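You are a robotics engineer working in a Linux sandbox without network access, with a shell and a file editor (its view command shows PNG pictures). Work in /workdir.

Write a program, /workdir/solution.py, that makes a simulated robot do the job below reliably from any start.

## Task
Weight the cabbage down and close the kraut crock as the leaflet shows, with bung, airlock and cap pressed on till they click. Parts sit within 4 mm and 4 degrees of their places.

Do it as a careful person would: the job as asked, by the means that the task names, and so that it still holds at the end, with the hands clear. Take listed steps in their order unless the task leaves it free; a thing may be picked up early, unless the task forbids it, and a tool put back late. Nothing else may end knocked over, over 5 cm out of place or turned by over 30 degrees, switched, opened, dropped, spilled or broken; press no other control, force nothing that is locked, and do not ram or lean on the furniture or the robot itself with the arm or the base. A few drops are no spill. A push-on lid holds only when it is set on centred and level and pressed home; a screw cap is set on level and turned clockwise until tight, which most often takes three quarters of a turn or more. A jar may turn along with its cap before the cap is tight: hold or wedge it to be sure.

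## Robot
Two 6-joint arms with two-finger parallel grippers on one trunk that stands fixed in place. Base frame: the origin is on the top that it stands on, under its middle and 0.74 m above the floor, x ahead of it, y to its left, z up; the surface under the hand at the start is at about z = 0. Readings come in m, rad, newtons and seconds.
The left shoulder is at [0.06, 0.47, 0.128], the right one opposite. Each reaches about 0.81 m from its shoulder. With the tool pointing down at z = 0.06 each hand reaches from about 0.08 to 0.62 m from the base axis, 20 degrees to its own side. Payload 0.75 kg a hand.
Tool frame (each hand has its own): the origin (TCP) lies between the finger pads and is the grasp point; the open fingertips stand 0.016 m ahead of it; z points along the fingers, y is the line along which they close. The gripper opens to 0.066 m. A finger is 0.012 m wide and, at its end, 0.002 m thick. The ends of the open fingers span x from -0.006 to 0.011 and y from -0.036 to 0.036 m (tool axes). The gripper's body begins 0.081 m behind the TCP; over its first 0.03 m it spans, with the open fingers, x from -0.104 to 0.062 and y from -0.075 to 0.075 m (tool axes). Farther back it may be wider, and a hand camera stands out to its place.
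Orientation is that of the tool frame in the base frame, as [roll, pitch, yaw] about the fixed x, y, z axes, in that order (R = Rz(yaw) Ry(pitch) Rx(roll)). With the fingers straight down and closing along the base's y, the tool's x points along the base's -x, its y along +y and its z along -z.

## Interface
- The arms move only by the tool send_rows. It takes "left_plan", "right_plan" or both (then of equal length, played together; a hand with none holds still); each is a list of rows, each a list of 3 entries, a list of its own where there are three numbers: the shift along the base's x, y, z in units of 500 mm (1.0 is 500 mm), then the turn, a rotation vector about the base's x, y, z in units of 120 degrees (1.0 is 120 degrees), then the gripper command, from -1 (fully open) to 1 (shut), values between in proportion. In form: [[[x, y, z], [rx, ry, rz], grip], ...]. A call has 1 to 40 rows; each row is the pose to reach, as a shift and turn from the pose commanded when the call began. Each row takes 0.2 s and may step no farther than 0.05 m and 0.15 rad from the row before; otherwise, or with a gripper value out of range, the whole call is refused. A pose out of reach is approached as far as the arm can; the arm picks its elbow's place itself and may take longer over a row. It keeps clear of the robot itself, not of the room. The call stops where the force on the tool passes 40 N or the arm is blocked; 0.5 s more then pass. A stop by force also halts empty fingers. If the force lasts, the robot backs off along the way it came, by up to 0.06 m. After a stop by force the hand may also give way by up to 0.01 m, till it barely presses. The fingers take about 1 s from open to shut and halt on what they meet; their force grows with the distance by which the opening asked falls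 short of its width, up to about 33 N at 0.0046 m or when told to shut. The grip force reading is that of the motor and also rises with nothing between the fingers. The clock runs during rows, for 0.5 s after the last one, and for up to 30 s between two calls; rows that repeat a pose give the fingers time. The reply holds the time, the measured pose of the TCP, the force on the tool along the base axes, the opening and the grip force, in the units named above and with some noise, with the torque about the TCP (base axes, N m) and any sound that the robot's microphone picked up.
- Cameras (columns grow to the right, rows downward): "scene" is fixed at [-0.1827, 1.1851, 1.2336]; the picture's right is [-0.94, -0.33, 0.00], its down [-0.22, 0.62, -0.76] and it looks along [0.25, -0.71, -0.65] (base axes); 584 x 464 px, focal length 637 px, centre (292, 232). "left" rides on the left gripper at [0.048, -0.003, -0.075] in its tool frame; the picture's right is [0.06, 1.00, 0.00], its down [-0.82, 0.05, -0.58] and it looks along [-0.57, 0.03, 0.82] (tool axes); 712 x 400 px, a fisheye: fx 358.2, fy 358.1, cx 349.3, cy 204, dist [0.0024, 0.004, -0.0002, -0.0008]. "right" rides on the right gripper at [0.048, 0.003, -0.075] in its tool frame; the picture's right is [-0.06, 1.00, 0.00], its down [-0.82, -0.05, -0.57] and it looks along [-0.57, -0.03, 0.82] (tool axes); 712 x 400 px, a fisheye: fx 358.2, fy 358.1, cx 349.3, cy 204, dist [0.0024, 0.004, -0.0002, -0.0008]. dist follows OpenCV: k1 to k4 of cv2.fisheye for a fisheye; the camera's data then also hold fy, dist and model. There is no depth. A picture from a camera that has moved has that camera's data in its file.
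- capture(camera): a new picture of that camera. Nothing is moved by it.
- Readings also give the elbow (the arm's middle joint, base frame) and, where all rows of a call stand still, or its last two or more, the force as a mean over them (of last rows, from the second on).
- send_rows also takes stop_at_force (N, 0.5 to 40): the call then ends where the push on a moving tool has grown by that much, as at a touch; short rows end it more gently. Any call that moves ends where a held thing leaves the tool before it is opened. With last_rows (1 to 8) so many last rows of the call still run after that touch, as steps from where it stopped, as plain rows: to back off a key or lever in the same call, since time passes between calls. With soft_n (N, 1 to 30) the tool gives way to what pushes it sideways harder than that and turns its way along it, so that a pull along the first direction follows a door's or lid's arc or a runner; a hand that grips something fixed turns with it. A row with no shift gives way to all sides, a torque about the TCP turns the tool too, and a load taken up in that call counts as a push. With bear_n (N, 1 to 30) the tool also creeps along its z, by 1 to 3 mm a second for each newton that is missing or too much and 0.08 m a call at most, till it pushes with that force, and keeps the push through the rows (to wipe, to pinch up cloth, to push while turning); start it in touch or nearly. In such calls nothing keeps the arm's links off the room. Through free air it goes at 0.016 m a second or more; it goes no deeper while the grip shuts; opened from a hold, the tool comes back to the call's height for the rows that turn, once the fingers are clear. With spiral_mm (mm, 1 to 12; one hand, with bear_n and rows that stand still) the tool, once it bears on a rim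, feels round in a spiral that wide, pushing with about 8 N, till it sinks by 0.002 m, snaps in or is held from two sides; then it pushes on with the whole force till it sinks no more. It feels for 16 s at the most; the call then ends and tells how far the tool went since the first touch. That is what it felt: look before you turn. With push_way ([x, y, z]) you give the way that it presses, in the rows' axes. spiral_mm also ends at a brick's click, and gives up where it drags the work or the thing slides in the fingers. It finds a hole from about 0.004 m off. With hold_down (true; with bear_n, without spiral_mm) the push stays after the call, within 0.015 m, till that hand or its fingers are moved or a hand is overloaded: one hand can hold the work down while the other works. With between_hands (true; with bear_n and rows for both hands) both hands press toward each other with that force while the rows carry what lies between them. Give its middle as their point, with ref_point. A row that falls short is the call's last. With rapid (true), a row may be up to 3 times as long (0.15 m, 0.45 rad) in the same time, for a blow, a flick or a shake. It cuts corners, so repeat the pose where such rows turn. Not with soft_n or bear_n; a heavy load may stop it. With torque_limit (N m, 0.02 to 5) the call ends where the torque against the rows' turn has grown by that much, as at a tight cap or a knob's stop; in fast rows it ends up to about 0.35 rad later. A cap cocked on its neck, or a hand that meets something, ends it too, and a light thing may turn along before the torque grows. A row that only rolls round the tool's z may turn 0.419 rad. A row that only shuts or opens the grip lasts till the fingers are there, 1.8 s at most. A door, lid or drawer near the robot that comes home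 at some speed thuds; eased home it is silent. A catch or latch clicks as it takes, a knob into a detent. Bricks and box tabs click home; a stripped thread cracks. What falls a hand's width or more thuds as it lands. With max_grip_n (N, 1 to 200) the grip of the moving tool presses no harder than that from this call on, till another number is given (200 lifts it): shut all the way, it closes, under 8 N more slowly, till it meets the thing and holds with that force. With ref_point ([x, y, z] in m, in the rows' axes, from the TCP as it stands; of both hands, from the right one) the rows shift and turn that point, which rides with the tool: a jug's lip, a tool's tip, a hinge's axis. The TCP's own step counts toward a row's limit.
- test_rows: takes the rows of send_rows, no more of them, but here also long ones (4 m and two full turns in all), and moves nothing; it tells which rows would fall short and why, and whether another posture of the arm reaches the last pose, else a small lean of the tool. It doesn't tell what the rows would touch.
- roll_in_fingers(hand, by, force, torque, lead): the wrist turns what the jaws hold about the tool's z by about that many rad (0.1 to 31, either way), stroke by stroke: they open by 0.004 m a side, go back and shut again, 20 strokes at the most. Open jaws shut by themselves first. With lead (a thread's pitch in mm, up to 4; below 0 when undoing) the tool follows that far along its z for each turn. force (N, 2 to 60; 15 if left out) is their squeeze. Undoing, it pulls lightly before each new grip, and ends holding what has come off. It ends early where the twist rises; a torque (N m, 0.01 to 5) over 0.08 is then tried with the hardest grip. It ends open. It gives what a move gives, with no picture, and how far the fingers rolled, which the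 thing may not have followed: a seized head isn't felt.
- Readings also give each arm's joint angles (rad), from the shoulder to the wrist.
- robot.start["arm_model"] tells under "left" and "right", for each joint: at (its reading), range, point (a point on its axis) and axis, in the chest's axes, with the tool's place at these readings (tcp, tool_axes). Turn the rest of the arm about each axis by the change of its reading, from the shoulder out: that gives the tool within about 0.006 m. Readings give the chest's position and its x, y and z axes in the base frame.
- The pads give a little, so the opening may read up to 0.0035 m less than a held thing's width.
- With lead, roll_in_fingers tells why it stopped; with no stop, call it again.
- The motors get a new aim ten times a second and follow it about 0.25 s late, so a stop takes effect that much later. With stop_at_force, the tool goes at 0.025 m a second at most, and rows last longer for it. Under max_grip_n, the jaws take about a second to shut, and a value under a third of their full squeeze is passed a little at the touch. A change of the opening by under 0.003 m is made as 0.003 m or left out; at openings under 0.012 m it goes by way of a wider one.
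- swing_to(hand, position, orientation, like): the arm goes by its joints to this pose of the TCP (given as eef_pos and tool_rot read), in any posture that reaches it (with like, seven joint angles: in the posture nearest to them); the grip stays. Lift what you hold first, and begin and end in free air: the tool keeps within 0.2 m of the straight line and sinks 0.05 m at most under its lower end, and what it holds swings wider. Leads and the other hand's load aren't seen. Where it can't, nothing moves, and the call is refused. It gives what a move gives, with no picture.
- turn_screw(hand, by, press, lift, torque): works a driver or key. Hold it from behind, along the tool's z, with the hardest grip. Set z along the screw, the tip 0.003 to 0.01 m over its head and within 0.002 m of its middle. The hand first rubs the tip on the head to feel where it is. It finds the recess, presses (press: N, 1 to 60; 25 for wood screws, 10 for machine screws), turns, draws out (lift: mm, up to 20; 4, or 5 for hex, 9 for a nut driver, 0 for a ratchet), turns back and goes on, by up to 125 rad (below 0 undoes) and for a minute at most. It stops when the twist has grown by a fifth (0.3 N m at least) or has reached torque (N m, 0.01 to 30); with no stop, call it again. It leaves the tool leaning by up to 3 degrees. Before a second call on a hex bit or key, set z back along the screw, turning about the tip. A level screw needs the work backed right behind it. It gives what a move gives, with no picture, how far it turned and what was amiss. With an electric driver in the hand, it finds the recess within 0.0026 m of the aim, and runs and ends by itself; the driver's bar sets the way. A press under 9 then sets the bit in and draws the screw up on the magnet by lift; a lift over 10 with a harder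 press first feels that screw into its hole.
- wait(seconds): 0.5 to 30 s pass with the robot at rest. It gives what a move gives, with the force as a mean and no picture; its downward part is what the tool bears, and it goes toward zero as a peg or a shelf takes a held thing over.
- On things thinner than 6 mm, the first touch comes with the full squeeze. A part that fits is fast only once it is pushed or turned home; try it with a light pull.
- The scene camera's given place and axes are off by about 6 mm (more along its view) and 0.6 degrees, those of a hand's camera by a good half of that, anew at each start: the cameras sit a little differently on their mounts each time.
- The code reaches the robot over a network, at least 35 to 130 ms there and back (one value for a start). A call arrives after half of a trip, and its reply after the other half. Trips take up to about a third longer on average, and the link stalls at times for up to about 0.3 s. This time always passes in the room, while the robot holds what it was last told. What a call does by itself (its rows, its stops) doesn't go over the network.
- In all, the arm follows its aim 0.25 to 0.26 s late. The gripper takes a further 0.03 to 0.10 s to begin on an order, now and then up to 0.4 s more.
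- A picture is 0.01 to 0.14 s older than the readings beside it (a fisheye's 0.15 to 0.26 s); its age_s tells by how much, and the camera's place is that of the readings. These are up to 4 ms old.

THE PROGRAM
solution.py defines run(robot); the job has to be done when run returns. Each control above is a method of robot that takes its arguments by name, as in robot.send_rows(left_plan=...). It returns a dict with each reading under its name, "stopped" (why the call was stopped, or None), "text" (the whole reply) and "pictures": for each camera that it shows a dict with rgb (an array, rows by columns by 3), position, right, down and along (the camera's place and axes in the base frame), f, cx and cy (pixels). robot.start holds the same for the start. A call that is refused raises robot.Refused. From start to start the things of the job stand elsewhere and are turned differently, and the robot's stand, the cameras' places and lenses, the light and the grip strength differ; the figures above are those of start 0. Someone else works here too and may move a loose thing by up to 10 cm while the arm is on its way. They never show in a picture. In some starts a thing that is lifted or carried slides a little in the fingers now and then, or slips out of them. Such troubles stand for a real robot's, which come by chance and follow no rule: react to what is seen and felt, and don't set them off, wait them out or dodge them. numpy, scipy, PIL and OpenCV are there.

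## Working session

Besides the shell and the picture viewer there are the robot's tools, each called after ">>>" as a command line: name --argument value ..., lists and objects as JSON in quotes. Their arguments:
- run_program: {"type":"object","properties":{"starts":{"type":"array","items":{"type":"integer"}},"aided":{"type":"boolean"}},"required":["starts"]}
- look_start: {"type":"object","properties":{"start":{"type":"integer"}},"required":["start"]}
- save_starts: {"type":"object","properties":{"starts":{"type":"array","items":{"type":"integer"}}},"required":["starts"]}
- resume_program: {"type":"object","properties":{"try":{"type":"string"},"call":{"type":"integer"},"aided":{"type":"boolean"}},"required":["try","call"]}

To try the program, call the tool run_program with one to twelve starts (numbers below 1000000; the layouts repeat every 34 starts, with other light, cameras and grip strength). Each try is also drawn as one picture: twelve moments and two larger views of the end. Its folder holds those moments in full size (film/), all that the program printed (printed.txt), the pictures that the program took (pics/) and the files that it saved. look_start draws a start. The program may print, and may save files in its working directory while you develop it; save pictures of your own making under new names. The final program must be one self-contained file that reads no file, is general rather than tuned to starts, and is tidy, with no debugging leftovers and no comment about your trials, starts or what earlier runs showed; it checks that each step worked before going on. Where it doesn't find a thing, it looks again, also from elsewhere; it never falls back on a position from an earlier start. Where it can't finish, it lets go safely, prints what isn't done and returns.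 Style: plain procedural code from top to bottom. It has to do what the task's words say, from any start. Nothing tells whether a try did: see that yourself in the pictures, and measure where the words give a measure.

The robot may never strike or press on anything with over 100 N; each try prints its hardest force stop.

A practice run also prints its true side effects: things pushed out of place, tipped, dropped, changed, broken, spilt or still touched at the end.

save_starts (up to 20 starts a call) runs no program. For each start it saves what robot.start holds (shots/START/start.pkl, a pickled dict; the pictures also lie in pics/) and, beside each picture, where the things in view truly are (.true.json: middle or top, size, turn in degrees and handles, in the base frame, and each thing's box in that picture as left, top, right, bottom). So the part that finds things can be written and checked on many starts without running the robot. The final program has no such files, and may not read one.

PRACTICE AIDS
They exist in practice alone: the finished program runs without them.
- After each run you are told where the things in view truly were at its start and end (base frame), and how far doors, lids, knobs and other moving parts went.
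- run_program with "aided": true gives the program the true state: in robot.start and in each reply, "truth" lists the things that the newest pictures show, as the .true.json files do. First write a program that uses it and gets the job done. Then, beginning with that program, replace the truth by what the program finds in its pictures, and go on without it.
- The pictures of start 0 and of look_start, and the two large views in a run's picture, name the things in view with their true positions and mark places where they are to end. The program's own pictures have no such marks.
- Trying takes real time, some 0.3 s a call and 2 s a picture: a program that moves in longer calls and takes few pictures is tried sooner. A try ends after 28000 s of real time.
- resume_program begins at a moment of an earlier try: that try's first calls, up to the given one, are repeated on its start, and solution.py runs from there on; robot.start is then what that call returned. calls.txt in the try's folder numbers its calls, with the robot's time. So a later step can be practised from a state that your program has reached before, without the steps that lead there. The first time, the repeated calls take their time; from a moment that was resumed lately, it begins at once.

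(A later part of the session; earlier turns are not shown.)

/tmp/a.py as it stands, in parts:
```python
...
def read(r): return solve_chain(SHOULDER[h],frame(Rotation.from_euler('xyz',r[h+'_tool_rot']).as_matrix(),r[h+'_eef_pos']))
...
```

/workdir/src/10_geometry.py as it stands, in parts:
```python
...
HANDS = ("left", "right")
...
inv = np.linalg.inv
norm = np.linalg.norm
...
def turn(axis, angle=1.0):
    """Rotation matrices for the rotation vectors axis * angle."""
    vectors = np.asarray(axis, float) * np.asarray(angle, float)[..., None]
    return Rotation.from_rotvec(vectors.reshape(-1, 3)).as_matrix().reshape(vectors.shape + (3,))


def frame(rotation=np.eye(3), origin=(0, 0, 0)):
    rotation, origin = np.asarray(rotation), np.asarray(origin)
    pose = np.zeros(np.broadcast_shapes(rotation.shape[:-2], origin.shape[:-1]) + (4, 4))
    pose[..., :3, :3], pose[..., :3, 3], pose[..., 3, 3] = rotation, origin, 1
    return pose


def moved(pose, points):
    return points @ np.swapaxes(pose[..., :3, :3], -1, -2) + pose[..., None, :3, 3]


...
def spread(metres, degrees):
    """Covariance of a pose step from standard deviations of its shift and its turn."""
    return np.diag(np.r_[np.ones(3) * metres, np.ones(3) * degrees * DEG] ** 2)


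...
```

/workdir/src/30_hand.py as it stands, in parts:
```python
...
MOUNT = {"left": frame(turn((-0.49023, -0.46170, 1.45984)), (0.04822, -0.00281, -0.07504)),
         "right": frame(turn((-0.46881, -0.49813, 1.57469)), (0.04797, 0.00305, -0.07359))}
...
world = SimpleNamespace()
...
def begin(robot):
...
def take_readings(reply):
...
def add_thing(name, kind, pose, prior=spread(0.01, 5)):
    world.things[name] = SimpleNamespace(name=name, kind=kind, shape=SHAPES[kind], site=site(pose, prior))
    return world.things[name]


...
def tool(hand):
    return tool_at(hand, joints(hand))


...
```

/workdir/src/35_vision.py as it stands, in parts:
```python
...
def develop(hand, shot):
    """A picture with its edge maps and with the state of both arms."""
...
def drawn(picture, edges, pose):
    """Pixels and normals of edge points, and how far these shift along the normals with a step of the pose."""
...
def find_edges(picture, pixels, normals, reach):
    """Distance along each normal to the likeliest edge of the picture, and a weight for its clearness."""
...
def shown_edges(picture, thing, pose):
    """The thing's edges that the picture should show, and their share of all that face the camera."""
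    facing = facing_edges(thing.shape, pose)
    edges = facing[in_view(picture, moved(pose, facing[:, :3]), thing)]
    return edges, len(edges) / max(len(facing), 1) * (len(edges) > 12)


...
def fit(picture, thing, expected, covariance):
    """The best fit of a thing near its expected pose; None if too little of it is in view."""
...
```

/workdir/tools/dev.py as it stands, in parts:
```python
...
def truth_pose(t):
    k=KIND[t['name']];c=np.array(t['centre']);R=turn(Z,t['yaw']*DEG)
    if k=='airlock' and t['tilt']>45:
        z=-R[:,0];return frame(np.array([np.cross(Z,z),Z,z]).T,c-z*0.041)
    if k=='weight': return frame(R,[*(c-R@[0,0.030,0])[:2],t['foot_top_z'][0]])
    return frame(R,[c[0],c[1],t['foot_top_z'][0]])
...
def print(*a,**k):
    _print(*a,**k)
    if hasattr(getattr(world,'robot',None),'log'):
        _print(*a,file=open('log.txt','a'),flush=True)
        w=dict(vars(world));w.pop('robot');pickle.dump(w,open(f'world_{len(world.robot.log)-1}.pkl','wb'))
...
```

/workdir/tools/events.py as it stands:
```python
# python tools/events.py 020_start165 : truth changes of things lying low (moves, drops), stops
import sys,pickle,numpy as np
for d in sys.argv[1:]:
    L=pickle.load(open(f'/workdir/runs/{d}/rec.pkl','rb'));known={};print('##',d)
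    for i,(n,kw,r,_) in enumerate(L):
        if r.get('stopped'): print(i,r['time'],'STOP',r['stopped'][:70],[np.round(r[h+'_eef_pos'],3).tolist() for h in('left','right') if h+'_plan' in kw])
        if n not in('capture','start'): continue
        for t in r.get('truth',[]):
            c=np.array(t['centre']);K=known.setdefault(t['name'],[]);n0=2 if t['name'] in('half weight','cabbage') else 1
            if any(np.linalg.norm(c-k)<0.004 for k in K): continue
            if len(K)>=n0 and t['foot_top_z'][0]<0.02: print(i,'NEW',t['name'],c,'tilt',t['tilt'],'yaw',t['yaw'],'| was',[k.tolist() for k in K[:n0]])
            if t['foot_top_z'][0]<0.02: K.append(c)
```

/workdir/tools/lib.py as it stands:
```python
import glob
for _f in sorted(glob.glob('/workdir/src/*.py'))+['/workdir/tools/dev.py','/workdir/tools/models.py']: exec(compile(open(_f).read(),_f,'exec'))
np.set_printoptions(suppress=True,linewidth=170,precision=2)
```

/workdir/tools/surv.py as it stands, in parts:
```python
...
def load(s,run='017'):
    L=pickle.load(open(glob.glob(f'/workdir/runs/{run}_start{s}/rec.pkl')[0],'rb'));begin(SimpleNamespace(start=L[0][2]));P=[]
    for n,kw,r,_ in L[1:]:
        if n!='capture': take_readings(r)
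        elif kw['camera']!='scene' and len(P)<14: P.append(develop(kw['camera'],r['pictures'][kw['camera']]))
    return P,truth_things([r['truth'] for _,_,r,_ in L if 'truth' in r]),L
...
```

```bash
cd /workdir && cat > tools/truthchk.py <<'E'
# python tools/truthchk.py 023 : last true pose of each part relative to the crock, and mover/slip events (aided runs)
import sys,glob,pickle,numpy as np
Z={'wooden follower':.092,'half weight':.094,'rubber gasket':.124,'crock lid':.138,'rubber bung':.156,'airlock':.189,'red float':.207,'airlock cap':.227}
for d in sorted(glob.glob(f'/workdir/runs/{sys.argv[1]}_start{sys.argv[2] if len(sys.argv)>2 else "*"}')):
    L=pickle.load(open(d+'/rec.pkl','rb'));last={};W=[];ev=[];known={};near={};tcp=[]
    for i,(n,kw,r,_) in enumerate(L):
        if 'left_eef_pos' in r: tcp.append((i,np.array([r['left_eef_pos'],r['right_eef_pos']]),max(r['left_grasp_force'],r['right_grasp_force'])))
        T=r.get('truth',[]) if n in('capture','start') else []
        for t in T:
            if t['name']=='kraut crock': crock=np.array(t['centre'])
        for t in T:
            c=np.array(t['centre'])
            if t['name'] in Z and abs(c[2]-Z[t['name']])<.015 and np.hypot(*(c-crock)[:2])<.05:
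                k=t['name']
                if k=='half weight':
                    a=np.radians(t['yaw']);c=c-.030*np.array([-np.sin(a),np.cos(a),0]);k='w1' if 'w1' not in last or abs((t['yaw']-last['w1'][2]+180)%360-180)<60 else 'w2'
                last[k]=(c-crock*(1,1,0)-(0,0,Z[t['name']]),t['tilt'],t['yaw'])
    o=d.split('_')[-1]+' '
    for k in ['wooden follower','w1','w2',*list(Z)[2:]]:
        if k in last:
            e,ti,y=last[k];bad=np.linalg.norm(e)>.0034 or ti>3
            o+=f"{k.split()[-1][:3]} {np.linalg.norm(e)*1e3:.1f}/{ti}{'!!' if bad else ''} "
            if k=='w2': o+=f"(yaw {(y-last['w1'][2])%360-180:.0f}) "
        else: o+=k.split()[-1][:3]+' ---- '
    print(o)
E
python tools/truthchk.py 023; python tools/truthchk.py 021; python tools/events.py $(cd runs; ls -d 020_* 021_* 023_*) | cut -c1-200 | grep -v "^##" -B1 | grep -v '^--'
```

```text
start221 fol 1.0/0 w1 1.3/0 w2 1.5/0 (yaw 1) gas 1.4/0 lid 1.4/0 bun 1.4/0 air 1.4/0 flo 1.4/0 cap 1.4/0 
start222 fol 1.0/0 w1 0.2/0 w2 1.6/0 (yaw 0) gas 0.0/0 lid 0.0/0 bun ---- air ---- flo ---- cap ---- 
start223 fol 1.4/0 w1 1.6/0 w2 3.5/0!! (yaw 1) gas 1.0/0 lid 1.0/0 bun 1.0/0 air 1.0/0 flo 2.2/0 cap 1.0/0 
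start224 fol ---- w1 ---- w2 ---- gas ---- lid ---- bun ---- air ---- flo ---- cap ---- 
start225 fol 0.0/0 w1 1.0/0 w2 1.3/0 (yaw 1) gas 1.0/0 lid 1.4/0 bun 1.4/0 air 1.4/0 flo 1.0/0 cap 1.4/0 
start226 fol 1.0/0 w1 2.0/0 w2 1.9/0 (yaw 0) gas 1.0/0 lid 1.4/0 bun 1.4/0 air 1.4/0 flo 0.0/0 cap 1.4/0 
start227 fol 1.4/0 w1 2.5/0 w2 2.5/0 (yaw 2) gas 1.4/0 lid 1.4/0 bun 1.4/0 air 1.4/0 flo 1.0/0 cap 1.4/0 
start228 fol 1.0/0 w1 1.2/0 w2 0.5/0 (yaw 0) gas 1.0/0 lid 1.0/0 bun 1.0/0 air ---- flo ---- cap ---- 
start229 fol 2.0/0 w1 2.8/0 w2 2.0/0 (yaw 2) gas 1.0/0 lid 1.0/0 bun 1.0/0 air 1.0/0 flo 1.0/0 cap 1.0/0 
start230 fol 1.0/0 w1 1.5/0 w2 1.0/0 (yaw -1) gas 0.0/0 lid 1.4/0 bun 1.4/0 air 1.4/0 flo 2.0/0 cap 1.4/0 
start231 fol 1.4/0 w1 0.0/0 w2 2.2/0 (yaw 0) gas 1.4/0 lid 1.0/0 bun 1.0/0 air 1.0/0 flo 2.0/0 cap 1.0/0 
start232 fol 1.4/0 w1 3.4/0 w2 2.1/0 (yaw 0) gas 0.0/0 lid 7.5/3!! bun 6.7/3!! air 5.1/3!! flo 4.5/3!! cap ---- 
start170 fol ---- w1 ---- w2 ---- gas ---- lid ---- bun ---- air ---- flo ---- cap ---- 
start173 fol 1.0/0 w1 1.6/0 w2 2.9/0 (yaw 0) gas 1.0/0 lid 2.0/0 bun 2.0/0 air 2.0/0 flo 3.2/0 cap 2.0/0 
start175 fol 1.0/0 w1 2.8/0 w2 0.6/0 (yaw 2) gas 1.0/0 lid 1.0/0 bun 1.0/0 air 1.0/0 flo 2.0/0 cap 1.0/0 
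start177 fol 1.4/0 w1 1.9/0 w2 2.2/0 (yaw -1) gas 1.0/0 lid 2.0/0 bun 2.0/0 air 2.0/0 flo 1.0/0 cap 2.0/0 
start178 fol 1.0/0 w1 2.6/0 w2 1.3/0 (yaw 1) gas 0.0/0 lid 1.0/0 bun 1.0/0 air 1.0/0 flo 1.4/0 cap 1.0/0 
start180 fol 2.2/0 w1 2.3/0 w2 2.1/0 (yaw 0) gas 0.0/0 lid 0.0/0 bun 0.0/0 air 0.0/0 flo 0.0/0 cap 0.0/0 
start181 fol 1.4/0 w1 1.7/0 w2 2.5/0 (yaw -2) gas 1.0/0 lid 1.0/0 bun 1.0/0 air 1.0/0 flo 1.0/0 cap 1.0/0 
start182 fol 1.0/0 w1 0.8/0 w2 1.6/0 (yaw 0) gas 1.0/0 lid 0.0/0 bun 0.0/0 air 0.0/0 flo 2.0/0 cap 0.0/0 
start183 fol 1.0/0 w1 1.4/0 w2 2.7/0 (yaw -1) gas 1.0/0 lid 1.0/0 bun 1.0/0 air 1.0/0 flo 1.0/0 cap 1.0/0 
start184 fol 2.0/0 w1 1.0/0 w2 1.7/0 (yaw 0) gas 0.0/0 lid 1.0/0 bun 1.0/0 air 1.0/0 flo 1.4/0 cap 1.0/0 
start185 fol 1.0/0 w1 1.8/0 w2 1.2/0 (yaw 0) gas 1.0/0 lid 1.0/0 bun 1.0/0 air 1.0/0 flo 1.0/0 cap 1.0/0 
start186 fol 1.4/0 w1 2.2/0 w2 2.2/0 (yaw -1) gas 1.0/0 lid 1.0/0 bun 1.0/0 air 1.0/0 flo 1.0/0 cap 1.0/0 
## 020_start138
118 NEW half weight [0.531 0.373 0.036] tilt 1 yaw -164.0 | was [[0.237, 0.324, 0.017], [0.534, 0.372, 0.017]]
264 NEW rubber bung [0.477 0.029 0.034] tilt 1 yaw -78.0 | was [[0.477, 0.027, 0.014]]
## 020_start145
103 NEW half weight [0.369 0.453 0.017] tilt 0 yaw 173.0 | was [[0.222, 0.371, 0.017], [0.438, 0.381, 0.017]]
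## 020_start155
114 NEW half weight [0.55  0.313 0.035] tilt 1 yaw 56.0 | was [[0.221, 0.383, 0.017], [0.554, 0.313, 0.017]]
## 020_start165
139 363.0 STOP stopped in row 6 (left hand): the held thing left the tool; the comman [[0.386, 0.32, 0.082]]
145 NEW half weight [0.378 0.342 0.017] tilt 0 yaw 30.0 | was [[0.379, 0.356, 0.017], [0.202, 0.39, 0.017]]
157 NEW half weight [0.428 0.307 0.017] tilt 0 yaw 29.0 | was [[0.379, 0.356, 0.017], [0.202, 0.39, 0.017]]
215 597.0 STOP stopped in row 5 (left hand): the held thing left the tool; the comman [[0.2, 0.392, 0.069]]
331 NEW rubber bung [ 0.371 -0.323  0.041] tilt 69 yaw -115.0 | was [[0.371, -0.324, 0.014]]
## 020_start166
169 NEW half weight [0.299 0.294 0.036] tilt 0 yaw 171.0 | was [[0.301, 0.292, 0.017], [0.456, 0.338, 0.017]]
280 NEW rubber bung [ 0.247 -0.272  0.015] tilt 90 yaw 60.0 | was [[0.483, -0.152, 0.014]]
## 021_start170
79 NEW kraut crock [ 0.226 -0.151  0.066] tilt 0 yaw -98.0 | was [[0.238, -0.097, 0.066]]
79 NEW crock lid [ 0.161 -0.276  0.019] tilt 0 yaw 1.0 | was [[0.164, -0.27, 0.019]]
85 NEW wooden follower [0.282 0.246 0.062] tilt 72 yaw 149.0 | was [[0.258, 0.079, 0.022]]
94 314.9 STOP stopped in row 7 (right hand): the force on the tool passed its limit  [[0.31, -0.19, 0.186]]
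99 337.0 STOP stopped in row 3 (right hand): the force on the tool passed its limit  [[0.325, -0.219, 0.189]]
105 NEW kraut crock [ 0.189 -0.129  0.076] tilt 9 yaw -92.0 | was [[0.238, -0.097, 0.066]]
105 NEW wooden follower [0.278 0.248 0.022] tilt 0 yaw 105.0 | was [[0.258, 0.079, 0.022]]
108 NEW kraut crock [ 0.233 -0.229  0.091] tilt 66 yaw 113.0 | was [[0.238, -0.097, 0.066]]
111 NEW kraut crock [ 0.324 -0.185  0.066] tilt 0 yaw -11.0 | was [[0.238, -0.097, 0.066]]
111 NEW rubber bung [ 0.476 -0.269  0.014] tilt 0 yaw 15.0 | was [[0.451, -0.268, 0.014]]
111 NEW drying block [ 0.423 -0.294  0.015] tilt 0 yaw -95.0 | was [[0.404, -0.283, 0.015]]
130 447.8 STOP stopped in row 25 (right hand): the force on the tool passed its limit [[0.285, -0.226, 0.156]]
135 473.3 STOP stopped in row 12 (right hand): the force on the tool passed its limit [[0.211, -0.179, 0.15]]
141 NEW kraut crock [ 0.309 -0.197  0.066] tilt 0 yaw -36.0 | was [[0.238, -0.097, 0.066]]
144 519.1 STOP stopped in row 23 (right hand): the force on the tool passed its limit [[0.234, -0.199, 0.146]]
150 NEW kraut crock [ 0.303 -0.2    0.069] tilt 3 yaw -42.0 | was [[0.238, -0.097, 0.066]]
151 549.2 STOP stopped in row 21 (right hand): the force on the tool passed its limit [[0.229, -0.183, 0.159]]
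## 021_start175
78 241.0 STOP stopped in row 9 (right hand): the held thing left the tool; the comma [[0.172, 0.001, 0.204]]
83 NEW wooden follower [0.176 0.02  0.022] tilt 0 yaw -115.0 | was [[0.184, 0.052, 0.022]]
144 NEW half weight [0.414 0.186 0.036] tilt 1 yaw -102.0 | was [[0.155, 0.235, 0.017], [0.417, 0.183, 0.017]]
## 021_start181
138 NEW wooden follower [0.139 0.221 0.053] tilt 33 yaw -162.0 | was [[0.227, 0.176, 0.022]]
151 NEW wooden follower [0.141 0.223 0.022] tilt 0 yaw -170.0 | was [[0.227, 0.176, 0.022]]
## 021_start182
70 NEW wooden follower [0.241 0.165 0.022] tilt 0 yaw -178.0 | was [[0.188, 0.155, 0.022]]
## 021_start183
201 467.6 STOP stopped in row 5 (left hand): the held thing left the tool; the comman [[0.373, 0.184, 0.055]]
207 NEW rubber gasket [0.435 0.158 0.018] tilt 0 yaw -91.0 | was [[0.439, 0.159, 0.018]]
## 021_start184
74 NEW wooden follower [0.168 0.096 0.039] tilt 1 yaw 47.0 | was [[0.168, 0.099, 0.022]]
217 NEW crock lid [ 0.19  -0.329  0.019] tilt 0 yaw -91.0 | was [[0.139, -0.293, 0.019]]
## 021_start185
118 NEW half weight [0.543 0.309 0.035] tilt 1 yaw 29.0 | was [[0.201, 0.316, 0.017], [0.545, 0.308, 0.017]]
287 NEW airlock [ 0.428 -0.074  0.036] tilt 89 yaw 24.0 | was [[0.428, -0.07, 0.018]]
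## 021_start186
329 NEW red float [ 0.246 -0.246  0.017] tilt 0 yaw -169.0 | was [[0.317, -0.241, 0.017]]
## 023_start221
124 NEW half weight [0.525 0.351 0.036] tilt 1 yaw -59.0 | was [[0.297, 0.384, 0.017], [0.53, 0.351, 0.017]]
231 NEW rubber gasket [0.404 0.19  0.027] tilt 13 yaw -85.0 | was [[0.405, 0.187, 0.018]]
## 023_start222
74 NEW wooden follower [0.175 0.061 0.041] tilt 1 yaw 3.0 | was [[0.176, 0.063, 0.022]]
157 NEW half weight [0.11  0.271 0.017] tilt 0 yaw 20.0 | was [[0.357, 0.263, 0.017], [0.096, 0.213, 0.017]]
197 NEW half weight [0.269 0.186 0.017] tilt 0 yaw -135.0 | was [[0.357, 0.263, 0.017], [0.096, 0.213, 0.017]]
## 023_start223
125 NEW half weight [0.551 0.313 0.034] tilt 1 yaw 56.0 | was [[0.221, 0.383, 0.017], [0.554, 0.313, 0.017]]
385 NEW airlock cap [ 0.533 -0.213  0.007] tilt 0 yaw -51.0 | was [[0.58, -0.295, 0.007]]
## 023_start224
596 NEW wooden follower [ 0.357 -0.425  0.022] tilt 0 yaw -60.0 | was [[0.178, 0.052, 0.022]]
## 023_start227
46 NEW wooden follower [0.135 0.192 0.022] tilt 0 yaw -82.0 | was [[0.222, 0.159, 0.022]]
142 NEW half weight [0.505 0.334 0.036] tilt 1 yaw 179.0 | was [[0.176, 0.298, 0.017], [0.508, 0.333, 0.017]]
359 NEW rubber bung [ 0.326 -0.233  0.014] tilt 0 yaw 9.0 | was [[0.378, -0.394, 0.014]]
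## 023_start228
370 696.4 STOP stopped in row 3 (right hand): the force on the tool passed its limit  [[0.206, -0.033, 0.185]]
## 023_start229
122 NEW half weight [0.543 0.302 0.037] tilt 1 yaw 8.0 | was [[0.263, 0.411, 0.017], [0.545, 0.302, 0.017]]
315 NEW rubber bung [ 0.345 -0.278  0.014] tilt 0 yaw -102.0 | was [[0.357, -0.284, 0.014]]
453 NEW rubber bung [ 0.257 -0.274  0.014] tilt 0 yaw 32.0 | was [[0.357, -0.284, 0.014]]
## 023_start230
78 NEW wooden follower [0.21  0.089 0.039] tilt 1 yaw -95.0 | was [[0.211, 0.092, 0.022]]
125 NEW half weight [0.557 0.164 0.031] tilt 2 yaw -81.0 | was [[0.231, 0.25, 0.017], [0.561, 0.162, 0.017]]
## 023_start231
50 NEW kraut crock [ 0.228 -0.019  0.066] tilt 0 yaw -89.0 | was [[0.28, -0.05, 0.066]]
470 NEW rubber bung [ 0.232 -0.309  0.014] tilt 180 yaw -10.0 | was [[0.316, -0.433, 0.014]]
505 NEW rubber bung [ 0.212 -0.238  0.015] tilt 90 yaw -91.0 | was [[0.316, -0.433, 0.014]]
## 023_start232
198 444.8 STOP stopped in row 28 (left hand): the held thing left the tool; the comma [[0.284, 0.167, 0.166]]
```

```bash
cd /workdir && cat > /tmp/w.py <<'E'
import glob,re,pickle,numpy as np
np.set_printoptions(suppress=True,linewidth=200,precision=1)
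for d in sorted(glob.glob('/workdir/runs/02[13]_start*')):
    L=pickle.load(open(d+'/rec.pkl','rb'));txt=open(d+'/log.txt').read().split('\n');low=None
    for k,l in enumerate(txt):
        if ' lower ' in l: low=l
        if 'lean' in l: lean=l.split()[5][:4]
        if 'seated? weight' in l:
            i0=int(low[1:].split()[0]);i1=int(l[1:].split()[0]);est=np.array([float(x) for x in re.findall(r'\[(.*?)\]',low)[1].split()])
            def tr(i):
                for j in range(i,i+4):
                    T=L[j][2].get('truth',[]);C=[t for t in T if t['name']=='kraut crock']
                    if C:
                        c=np.array(C[0]['centre']);W=[t for t in T if t['name']=='half weight' and np.hypot(*(np.array(t['centre'])-c)[:2])<.05];F=[np.array(t['centre'])-c for t in T if t['name']=='wooden follower']
                        return [((np.array(t['centre'])-c-.030*np.array([-np.sin(np.radians(t['yaw'])),np.cos(np.radians(t['yaw'])),0]))[:2]*1e3).round(1).tolist()+[t['yaw'],t['tilt']] for t in W],F and (F[0][:2]*1e3).round().tolist()
            print(d[-3:],l.split()[4],'lean',lean,'believed',est[:3],'true held',tr(i0),'after',tr(i1)[0],'est after',re.findall(r'\[(.*?)\]',l)[1])
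E
python /tmp/w.py | cut -c1-230
```

```text
173 1 lean 0.00 believed [ 0.5 -1.  -0. ] true held ([[-0.0, -0.2, 105.0, 0]], [0.0, -1.0]) after [[-0.0, -1.2, 105.0, 0]] est after  0.2  0.2 -0.6
173 2 lean 7.5 believed [ 0.6 -1.8 -1.1] true held ([[0.9, -2.3, -76.0, 0], [1.1, -1.7, 104.0, 0]], [0.0, -1.0]) after [[0.9, -2.3, -76.0, 0], [1.1, -1.7, 104.0, 0]] est after  0.3 -1.9 -0.4
175 1 lean 30.0 believed [ 0.5 -1.  -0.3] true held ([[1.0, -2.0, 120.0, 0]], [0.0, 0.0]) after [[2.0, -2.0, 120.0, 0]] est after  0.4 -1.1 -0.5
175 2 lean 22.5 believed [ 0.1  0.1 -0.5] true held ([[0.6, 0.1, -58.0, 0], [2.0, -2.0, 120.0, 0]], [1.0, 0.0]) after [[0.6, 0.1, -58.0, 0], [2.0, -2.0, 120.0, 0]] est after -0.1  0.2 -0.2
177 1 lean 15.0 believed [ 0.2 -1.1 -0.6] true held ([[-1.2, -0.5, -119.0, 0]], [-1.0, 0.0]) after [[-1.2, -0.5, -119.0, 0]] est after  0.4  0.4 -0.1
177 2 lean 0.00 believed [-0.3 -1.  -1.2] true held ([[-1.2, -1.5, -119.0, 0], [-1.0, -2.0, 60.0, 0]], [-1.0, -1.0]) after [[-1.2, -1.5, -119.0, 0], [-1.0, -2.0, 60.0, 0]] est after  0.1 -1.1 -0.9
178 1 lean 7.5 believed [ 0.4 -1.4 -0.1] true held ([[-0.0, -1.2, 105.0, 0]], [0.0, 0.0]) after [[-0.0, -1.2, 105.0, 0]] est after  0.1 -1.1 -0.1
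178 2 lean 7.5 believed [ 0.1 -1.  -1.2] true held ([[1.0, -2.2, 105.0, 0], [0.2, -0.3, -74.0, 0]], [0.0, -1.0]) after [[1.0, -2.2, 105.0, 0], [0.2, -1.3, -74.0, 0]] est after -0.3 -0.1 -0.8
180 1 lean 0.00 believed [-0.2 -1.1 -0.6] true held ([[1.3, -1.9, 166.0, 0]], [1.0, -1.0]) after [[1.3, -1.9, 166.0, 0]] est after -0.1 -0.4  0.1
180 2 lean 0.00 believed [ 0.9 -0.7  0.3] true held ([[1.7, -1.1, -14.0, 0], [1.3, -1.9, 166.0, 0]], [1.0, -2.0]) after [[1.7, -1.1, -14.0, 0], [1.3, -1.9, 166.0, 0]] est after  0.3 -0.4  0.3
181 1 lean 0.00 believed [ 0.1 -1.1 -0.4] true held ([[0.7, -0.1, -14.0, 0]], [1.0, 1.0]) after [[0.7, 0.9, -14.0, 0]] est after -0.9 -0.1 -0.1
181 2 lean 15.0 believed [ 1.2 -1.1 -0.8] true held ([[2.3, -0.2, 164.0, 0], [0.7, -0.1, -14.0, 0]], [1.0, 0.0]) after [[2.3, -0.2, 164.0, 0], [0.7, -0.1, -14.0, 0]] est after  0.7 -0.5 -1.5
182 1 lean 0.00 believed [ 0.4 -0.1 -0.2] true held ([[-0.0, -0.8, 75.0, 0]], [0.0, -1.0]) after [[-0.0, -0.8, 75.0, 0]] est after -0.  -0.  -0.6
182 2 lean 15.0 believed [ 1.3 -1.  -0.3] true held ([[1.0, -1.2, -105.0, 0], [-0.0, -0.8, 75.0, 0]], [0.0, -1.0]) after [[1.0, -1.2, -105.0, 0], [-0.0, -0.8, 75.0, 0]] est after  0.4 -0.6 -0.2
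183 1 lean 0.00 believed [ 0.2 -0.4 -1. ] true held ([[0.0, -1.0, -30.0, 0]], [0.0, -1.0]) after [[0.0, -1.0, -30.0, 0]] est after -0.1 -0.4 -0.9
183 2 lean 7.5 believed [ 0.4 -2.2 -0.9] true held ([[0.0, -1.0, -30.0, 0], [1.5, -2.3, 149.0, 0]], [0.0, -1.0]) after [[0.0, -1.0, -30.0, 0], [1.5, -2.3, 149.0, 0]] est after  0.1 -1.1 -1.7
184 1 lean 22.5 believed [-0.2 -1.2 -0.7] true held ([[-0.0, 1.0, -90.0, 0]], [0.0, 2.0]) after [[-1.0, 1.0, -90.0, 0]] est after -1.1 -1.2  0.1
184 2 lean 22.5 believed [ 0.3 -0.2 -0.6] true held ([[-1.0, 1.0, -90.0, 0], [1.0, 2.0, 90.0, 1]], [0.0, 2.0]) after [[-0.0, 1.0, -90.0, 0], [1.0, 1.0, 90.0, 0]] est after  0.6 -0.4  0.6
185 1 lean 0.00 believed [-0.2 -0.4  0.3] true held ([[-0.0, -0.8, 75.0, 0]], [0.0, -1.0]) after [[-0.0, -0.8, 75.0, 0]] est after  0.2  0.  -0.1
185 2 lean 7.5 believed [ 0.5 -0.7 -0.8] true held ([[0.0, -1.2, -105.0, 0], [-0.0, -1.8, 75.0, 0]], [0.0, -1.0]) after [[0.0, -1.2, -105.0, 0], [-0.0, -1.8, 75.0, 0]] est after -0.1 -0.5 -0.2
186 1 lean 7.5 believed [ 0.8 -1.2 -0. ] true held ([[2.0, -1.0, 60.0, 0]], [1.0, -1.0]) after [[2.0, -1.0, 60.0, 0]] est after  1.4 -0.3  0. 
186 2 lean 7.5 believed [ 0.9 -1.3 -1.1] true held ([[1.3, -1.5, -121.0, 0], [2.0, -1.0, 60.0, 0]], [1.0, -1.0]) after [[1.3, -2.5, -121.0, 0], [2.0, -1.0, 60.0, 0]] est after  0.7 -1.5 -0.3
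221 1 lean 7.5 believed [ 0.6 -1.2 -0.3] true held ([[1.0, -0.8, -75.0, 0]], [0.0, -1.0]) after [[1.0, -0.8, -75.0, 0]] est after  0.4 -0.4 -0.8
221 2 lean 7.5 believed [ 0.5 -0.6  0.2] true held ([[0.8, -0.7, 106.0, 0], [1.0, -0.8, -75.0, 0]], [0.0, -1.0]) after [[0.8, -0.7, 106.0, 0], [1.0, -0.8, -75.0, 0]] est after  0.2 -0.5 -0.2
222 1 lean 15.0 believed [-0.1 -0.9 -0.9] true held ([[0.0, 0.2, -75.0, 0]], [0.0, 0.0]) after [[0.0, 0.2, -75.0, 0]] est after -0.7 -0.2 -1.1
222 2 lean 15.0 believed [-0.6 -0.3  0.1] true held ([[0.0, 0.2, -75.0, 0], [-0.0, 0.8, 105.0, 0]], [0.0, 0.0]) after [[0.0, 0.2, -75.0, 0], [1.0, 0.8, 105.0, 0]] est after -0.   1.   0.4
223 1 lean 7.5 believed [ 0.3 -1.4 -1.2] true held ([[1.0, -1.8, 75.0, 0]], [1.0, 0.0]) after [[-0.0, -0.8, 75.0, 0]] est after -0.3 -0.6 -0. 
223 2 lean 15.0 believed [ 0.5 -1.  -1.7] true held ([[-0.1, -1.7, -104.0, 0], [1.0, -1.8, 75.0, 0]], [1.0, -1.0]) after [[1.9, -2.7, -104.0, 0], [1.0, -1.8, 75.0, 0]] est after  0.7 -2.9 -1.2
225 1 lean 7.5 believed [ 0.2 -0.5 -0.6] true held ([[0.0, 0.2, -75.0, 0]], [0.0, 0.0]) after [[0.0, 0.2, -75.0, 0]] est after  0.  -0.2 -0.8
225 2 lean 7.5 believed [-0.8 -0.1 -0.8] true held ([[-0.2, 1.3, 106.0, 0], [0.0, 0.2, -75.0, 0]], [0.0, 0.0]) after [[-0.2, 1.3, 106.0, 0], [0.0, 0.2, -75.0, 0]] est after -0.5  0.7 -0.2
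226 1 lean 7.5 believed [ 0.3 -0.4 -0.5] true held ([[1.0, -1.8, 75.0, 0]], [0.0, -1.0]) after [[1.0, -1.8, 75.0, 0]] est after -0.  -0.4  0.1
226 2 lean 15.0 believed [ 1.2 -1.1 -1.5] true held ([[1.0, -2.2, -105.0, 0], [1.0, -1.8, 75.0, 0]], [0.0, -1.0]) after [[1.0, -1.2, -105.0, 0], [1.0, -1.8, 75.0, 0]] est after  0.9  0.6 -1.7
227 1 lean 0.00 believed [ 0.5 -1.3 -0.8] true held ([[1.2, -2.0, -15.0, 0]], [1.0, -1.0]) after [[1.2, -2.0, -15.0, 0]] est after  0.5 -0.9 -0.7
227 2 lean 15.0 believed [ 0.3 -0.7 -1. ] true held ([[1.7, -1.8, 167.0, 0], [1.2, -2.0, -15.0, 0]], [1.0, -2.0]) after [[1.7, -1.8, 167.0, 0], [1.2, -2.0, -15.0, 0]] est after  0.7 -1.2 -0.4
228 1 lean 7.5 believed [-0.3 -1.4 -0. ] true held ([[0.2, 0.5, 61.0, 0]], [0.0, 0.0]) after [[0.2, -0.5, 61.0, 0]] est after  0.3 -0.7  0.3
228 2 lean 7.5 believed [-0.2 -0.7 -1.4] true held ([[0.2, -0.5, 61.0, 0], [-0.2, -0.5, -119.0, 0]], [0.0, 0.0]) after [[0.2, -0.5, 61.0, 0], [-0.2, -0.5, -119.0, 0]] est after -1.  -2.3  1.6
229 1 lean 7.5 believed [-0.2 -1.  -1.5] true held ([[-0.7, -1.5, -121.0, 0]], [0.0, -1.0]) after [[0.3, -1.5, -121.0, 0]] est after  0.5 -1.4 -1.3
229 2 lean 0.00 believed [-0.3 -0.9  0.9] true held ([[-0.8, -0.5, 61.0, 0], [0.3, -1.5, -121.0, 0]], [0.0, -1.0]) after [[-0.8, -0.5, 61.0, 0], [0.3, -2.5, -121.0, 0]] est after -0.3 -0.3  0.7
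230 1 lean 22.5 believed [ 1.6 -1.   0.1] true held ([[1.0, -0.5, -89.0, 0]], [0.0, 1.0]) after [[1.0, 0.5, -89.0, 0]] est after  0.5 -1.1 -0.5
230 2 lean 15.0 believed [-0.1 -0.3 -0.1] true held ([[0.0, -0.0, 90.0, 0], [1.0, -0.5, -89.0, 0]], [0.0, 1.0]) after [[0.0, -0.0, 90.0, 0], [1.0, -0.5, -89.0, 0]] est after -0.  -0.5  0.6
231 1 lean 7.5 believed [ 0.  -0.7  2.1] true held ([[-0.0, -0.0, 150.0, 0]], [1.0, -1.0]) after [[-0.0, -0.0, 150.0, 0]] est after  0.1 -0.5  2. 
231 2 lean 7.5 believed [ 0.6 -1.2 -0. ] true held ([[-0.0, -0.0, 150.0, 0], [1.0, -2.0, -30.0, 0]], [1.0, -1.0]) after [[-0.0, -0.0, 150.0, 0], [1.0, -2.0, -30.0, 0]] est after -0.1 -0.5 -0.4
232 1 lean 0.00 believed [ 1.3 -1.4 -0.4] true held ([[2.5, -2.0, 1.0, 0]], [0.0, -1.0]) after [[2.5, -2.0, 1.0, 0]] est after  1.6 -0.7 -0.4
232 2 lean 0.00 believed [ 0.8 -1.3 -0.4] true held ([[0.5, -2.0, -179.0, 0], [2.5, -2.0, 1.0, 0]], [1.0, -1.0]) after [[0.5, -2.0, -179.0, 0], [2.5, -2.0, 1.0, 0]] est after -0.1 -1.1 -0.4
```

```bash
cd /workdir
cat tools/mont.py; python - <<'E'
import pickle,cv2,numpy as np
L=pickle.load(open('/workdir/runs/023_start228/rec.pkl','rb'))
I=[i for i in range(287,303) if L[i][0]=='capture'];print(I)
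ims=[list(L[i][2]['pictures'].values())[0]['rgb'] for i in I]
ims=[ims[k] for k in (1,2,3,4)]
cv2.imwrite('/workdir/view/a228.png',np.vstack([np.hstack(ims[:2]),np.hstack(ims[2:])])[:,:,::-1])
E
```

```text
import sys,cv2,numpy as np,argparse
a=argparse.ArgumentParser();a.add_argument('f',nargs='+');a.add_argument('-o',default='view/m.jpg');a.add_argument('-c',type=int,default=2);a.add_argument('-s',type=float,default=1);a.add_argument('-r',action='store_true');a.add_argument('-k',default=None)
a=a.parse_args()
ims=[]
for f in a.f:
    im=cv2.imread(f)
    if a.k:
        x0,y0,x1,y1=map(int,a.k.split(','));im=im[y0:y1,x0:x1]
    if a.r: im=im[::-1,::-1]
    im=cv2.resize(im,None,fx=a.s,fy=a.s,interpolation=cv2.INTER_CUBIC if a.s>1 else cv2.INTER_AREA)
    cv2.putText(im,f.split('/')[-1][:-4],(4,14),0,.5,(255,255,0),1); ims.append(im)
H=max(i.shape[0] for i in ims);W=max(i.shape[1] for i in ims)
ims=[cv2.copyMakeBorder(i,0,H-i.shape[0],0,W-i.shape[1],0) for i in ims]
while len(ims)%a.c: ims.append(ims[0]*0)
cv2.imwrite(a.o,np.vstack([np.hstack(ims[i:i+a.c]) for i in range(0,len(ims),a.c)]),[1,93])
[287, 289, 290, 292, 297, 301, 302]
```

View /workdir/view/a228.png

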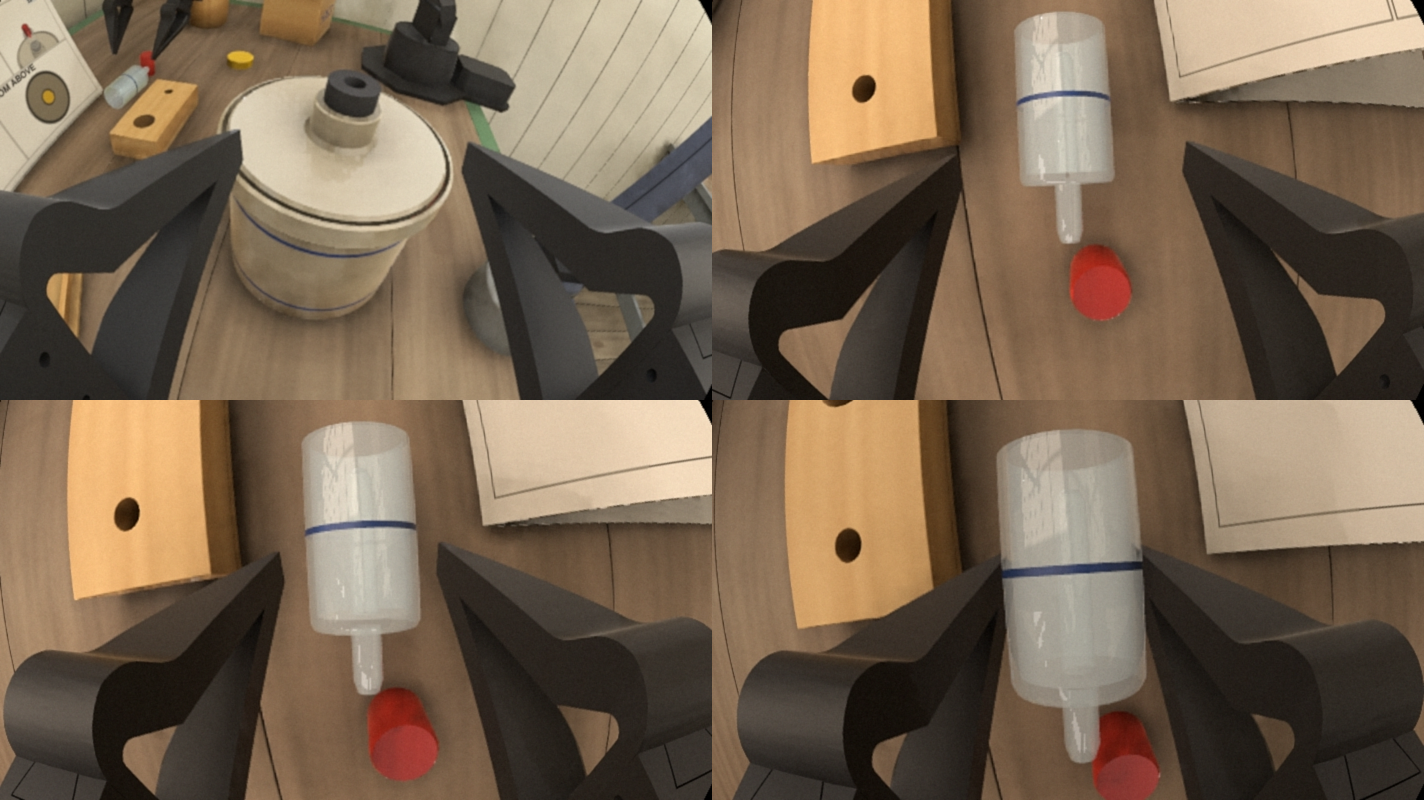

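```bash
cd /workdir && cat > tools/stem.py <<'E'
exec(open('/workdir/tools/lib.py').read())
import sys
OVER=frame(turn(X,np.pi),0.109*Z)
def stem_support(picture,thing,pose):
    edges=shown_edges(picture,thing,pose)[0];edges=edges[edges[:,2]<0.025]
    if len(edges)<12: return np.nan
    pixels,normals,_=drawn(picture,edges,pose);gaps,clear=find_edges(picture,pixels,normals,2)
    return np.mean(clear*np.exp(-(gaps/1.2)**2))
for d in sorted(glob.glob('/workdir/runs/02[013]_start*'))[int(sys.argv[1])::2]:
    L=pickle.load(open(d+'/rec.pkl','rb'));begin(SimpleNamespace(start=L[0][2]));off=L[-1][3];o=[]
    for h in HANDS: world.arms[h].offsets.value=off[h][1]
    for i,(n,kw,r,_) in enumerate(L):
        if n!='capture': take_readings(r);continue
        T=[t for t in r.get('truth',[]) if t['name']=='airlock' and t['tilt']>80 and t['centre'][2]<.02]
        if not T: continue
        h=kw['camera'];P=truth_pose(T[0]);cam=tool(h)@MOUNT[h];E_=inv(cam)@P;dist=norm(moved(E_,np.array([[0,0,.05]]))[0])
        if dist>0.3: continue
        pic=develop(h,r['pictures'][h]);t=add_thing('airlock','airlock',P)
        if shown_edges(pic,t,E_)[1]<.8: continue
        s=[fit(pic,t,E_@f,spread(.004,2)) for f in(np.eye(4),OVER)]
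        if all(s): o.append('%.0f:%.0f/%.0f,%.0f/%.0f'%(dist*100,s[0].quality*100,s[1].quality*100,*[100*stem_support(pic,t,x.found) for x in s]))
    print(d[-3:],' '.join(o[:9]),flush=True)
E
export OMP_NUM_THREADS=1 OPENBLAS_NUM_THREADS=1; python tools/stem.py 0 > /tmp/s0.txt 2>&1 & python tools/stem.py 1 > /tmp/s1.txt 2>&1; wait; sort /tmp/s0.txt /tmp/s1.txt
```

```text
138 
142 27:17/22,14/nan 27:7/7,6/3 14:78/56,nan/10
145 15:64/50,nan/25
155 
165 30:52/39,41/8 28:55/41,44/7
166 27:54/43,38/9 15:53/44,50/nan
170 
173 14:60/44,nan/5
175 14:66/43,nan/2
177 14:58/48,nan/nan
178 14:60/51,50/nan
180 25:65/73,59/nan 14:64/55,63/nan
181 14:67/46,nan/4
182 29:67/44,66/5 29:65/44,66/2 14:65/56,51/nan
183 14:70/54,nan/5
184 15:69/48,nan/0
185 29:66/42,66/0 29:65/43,65/1 30:12/7,nan/9 29:10/8,nan/9 25:69/54,75/26 25:70/53,75/20
186 
221 28:64/62,60/nan 28:63/68,57/nan 28:65/65,61/nan 28:64/71,58/nan 14:62/45,nan/16 12:65/49,nan/4
222 
223 29:48/50,64/nan 29:48/52,65/nan 15:61/50,nan/nan 12:63/47,nan/nan
224 
225 27:62/56,41/4 27:60/56,41/5 30:59/61,64/nan 30:58/60,61/nan 30:60/62,62/nan
226 
227 15:57/49,nan/18 12:57/46,nan/23
228 13:57/59,46/nan 11:64/55,56/nan
229 17:68/57,nan/1 14:66/40,nan/2 11:67/42,nan/1
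230 25:65/48,60/6 23:64/68,46/nan 15:67/46,nan/16 13:63/44,nan/12
231 25:75/47,nan/2 11:67/49,nan/1
232 14:72/57,nan/nan 12:73/57,nan/nan
```

```bash
cd /workdir && cat tools/dropdata.py tools/refind.py; grep -h RESULT runs/022_*/log.txt runs/022_*/printed.txt 2>/dev/null | grep -E "float|cap" | cut -c1-150 | awk '{print}' | grep -v ", 0, \[" | head -30
```

```text
import glob
def drop_cases(filt=lambda name,tr:True):
    for d in sorted(glob.glob('/workdir/runs/022_*')):
        L=None
        for f in sorted(glob.glob(d+'/drop_*.pkl'),key=lambda f:int(f.split('_')[-1][:-4])):
            w,name,hint,ps,idx,tr=pickle.load(open(f,'rb'))
            if not tr or not filt(name,tr): continue
            L=L or pickle.load(open(d+'/rec.pkl','rb'));vars(world).update(w);world.robot=None
            for t in world.things.values(): t.shape=SHAPES[t.kind]
            keep=world.arms;world.arms={};pics=[]
            for (h,arms),i in zip(ps,idx): p=develop(h,L[i][2]['pictures'][h]);p.arms=arms;pics.append(p)
            world.arms=keep
            yield d[-3:]+':'+f.split('_')[-1][:-4],name,hint,pics,tr
exec(open('/workdir/tools/lib.py').read());exec(open('/workdir/tools/dropdata.py').read())
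import sys
part=int(sys.argv[1]);k=0
for tag,name,hint,pics,tr in drop_cases(eval(sys.argv[2]) if len(sys.argv)>2 else lambda n,tr:True):
    k+=1
    if k%2!=part: continue
    t0=_time.time();r=find(name,pics,FLOORS,True);T=world.trials;b=T[0];kind=name.rstrip(' 12')
    mid=moved(b.pose,SHAPES[kind].skin);mid=(mid.max(0)+mid.min(0))/2;err=norm(mid-tr['centre'])*1e3;tilt=angle_between(b.pose[:3,2],Z)/DEG
    loose=len({id(t.site) for t in T})>1;bad=r or err>10 or abs(tilt-tr['tilt'])>5
    o=[t for t in T if t.site is not b.site][:1]
    print('BAD' if bad else 'LOOSE' if loose else 'ok',tag,name,'t',tr['tilt'],round(tilt),'err',round(err),'ev',round(b.evidence,2),b.qualities,[round(float(t.evidence),2) for t in o],'missed' if r else '',round(_time.time()-t0),'s',flush=True)
[236 713s] RESULT float ([0.388, -0.46, 0.011], 90, [-0.005, 0.026]) | (array([ 367., -455.,   11.]), 89)
[363 985s] RESULT float ([0.367, -0.494, 0.011], 89, [-0.003, 0.025]) | (array([ 360., -482.,   11.]), 89)
[427 1124s] RESULT float ([0.441, -0.481, 0.011], 89, [-0.005, 0.026]) | (array([ 430., -470.,   10.]), 90)
[382 1014s] RESULT float ([0.133, -0.129, 0.011], 90, [-0.003, 0.024]) | (array([ 122., -118.,   10.]), 89)
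[457 1178s] RESULT float ([0.165, -0.089, 0.011], 90, [-0.003, 0.024]) | (array([157., -73.,  10.]), 90)
[247 712s] RESULT float ([0.397, -0.048, 0.011], 89, [-0.005, 0.026]) | (array([383., -57.,  10.]), 89)
[421 1097s] RESULT cap ([0.438, -0.33, 0.007], 180, [0.0, 0.013]) | (array([ 438., -329.,    1.]), 0)
[371 950s] RESULT float ([0.475, -0.316, 0.011], 90, [-0.003, 0.024]) | (array([ 461., -327.,   10.]), 90)
[453 1101s] RESULT float ([0.537, -0.383, 0.011], 90, [-0.003, 0.024]) | (array([ 552., -380.,   11.]), 91)
[352 956s] RESULT float ([0.474, -0.163, 0.011], 89, [-0.005, 0.026]) | (array([ 484., -156.,   10.]), 90)
[407 1071s] RESULT cap ([0.416, -0.348, 0.021], 114, [-0.009, 0.052]) | False
[429 1112s] RESULT float ([0.461, -0.163, 0.011], 90, [-0.005, 0.026]) | (array([ 473., -166.,   10.]), 90)
```

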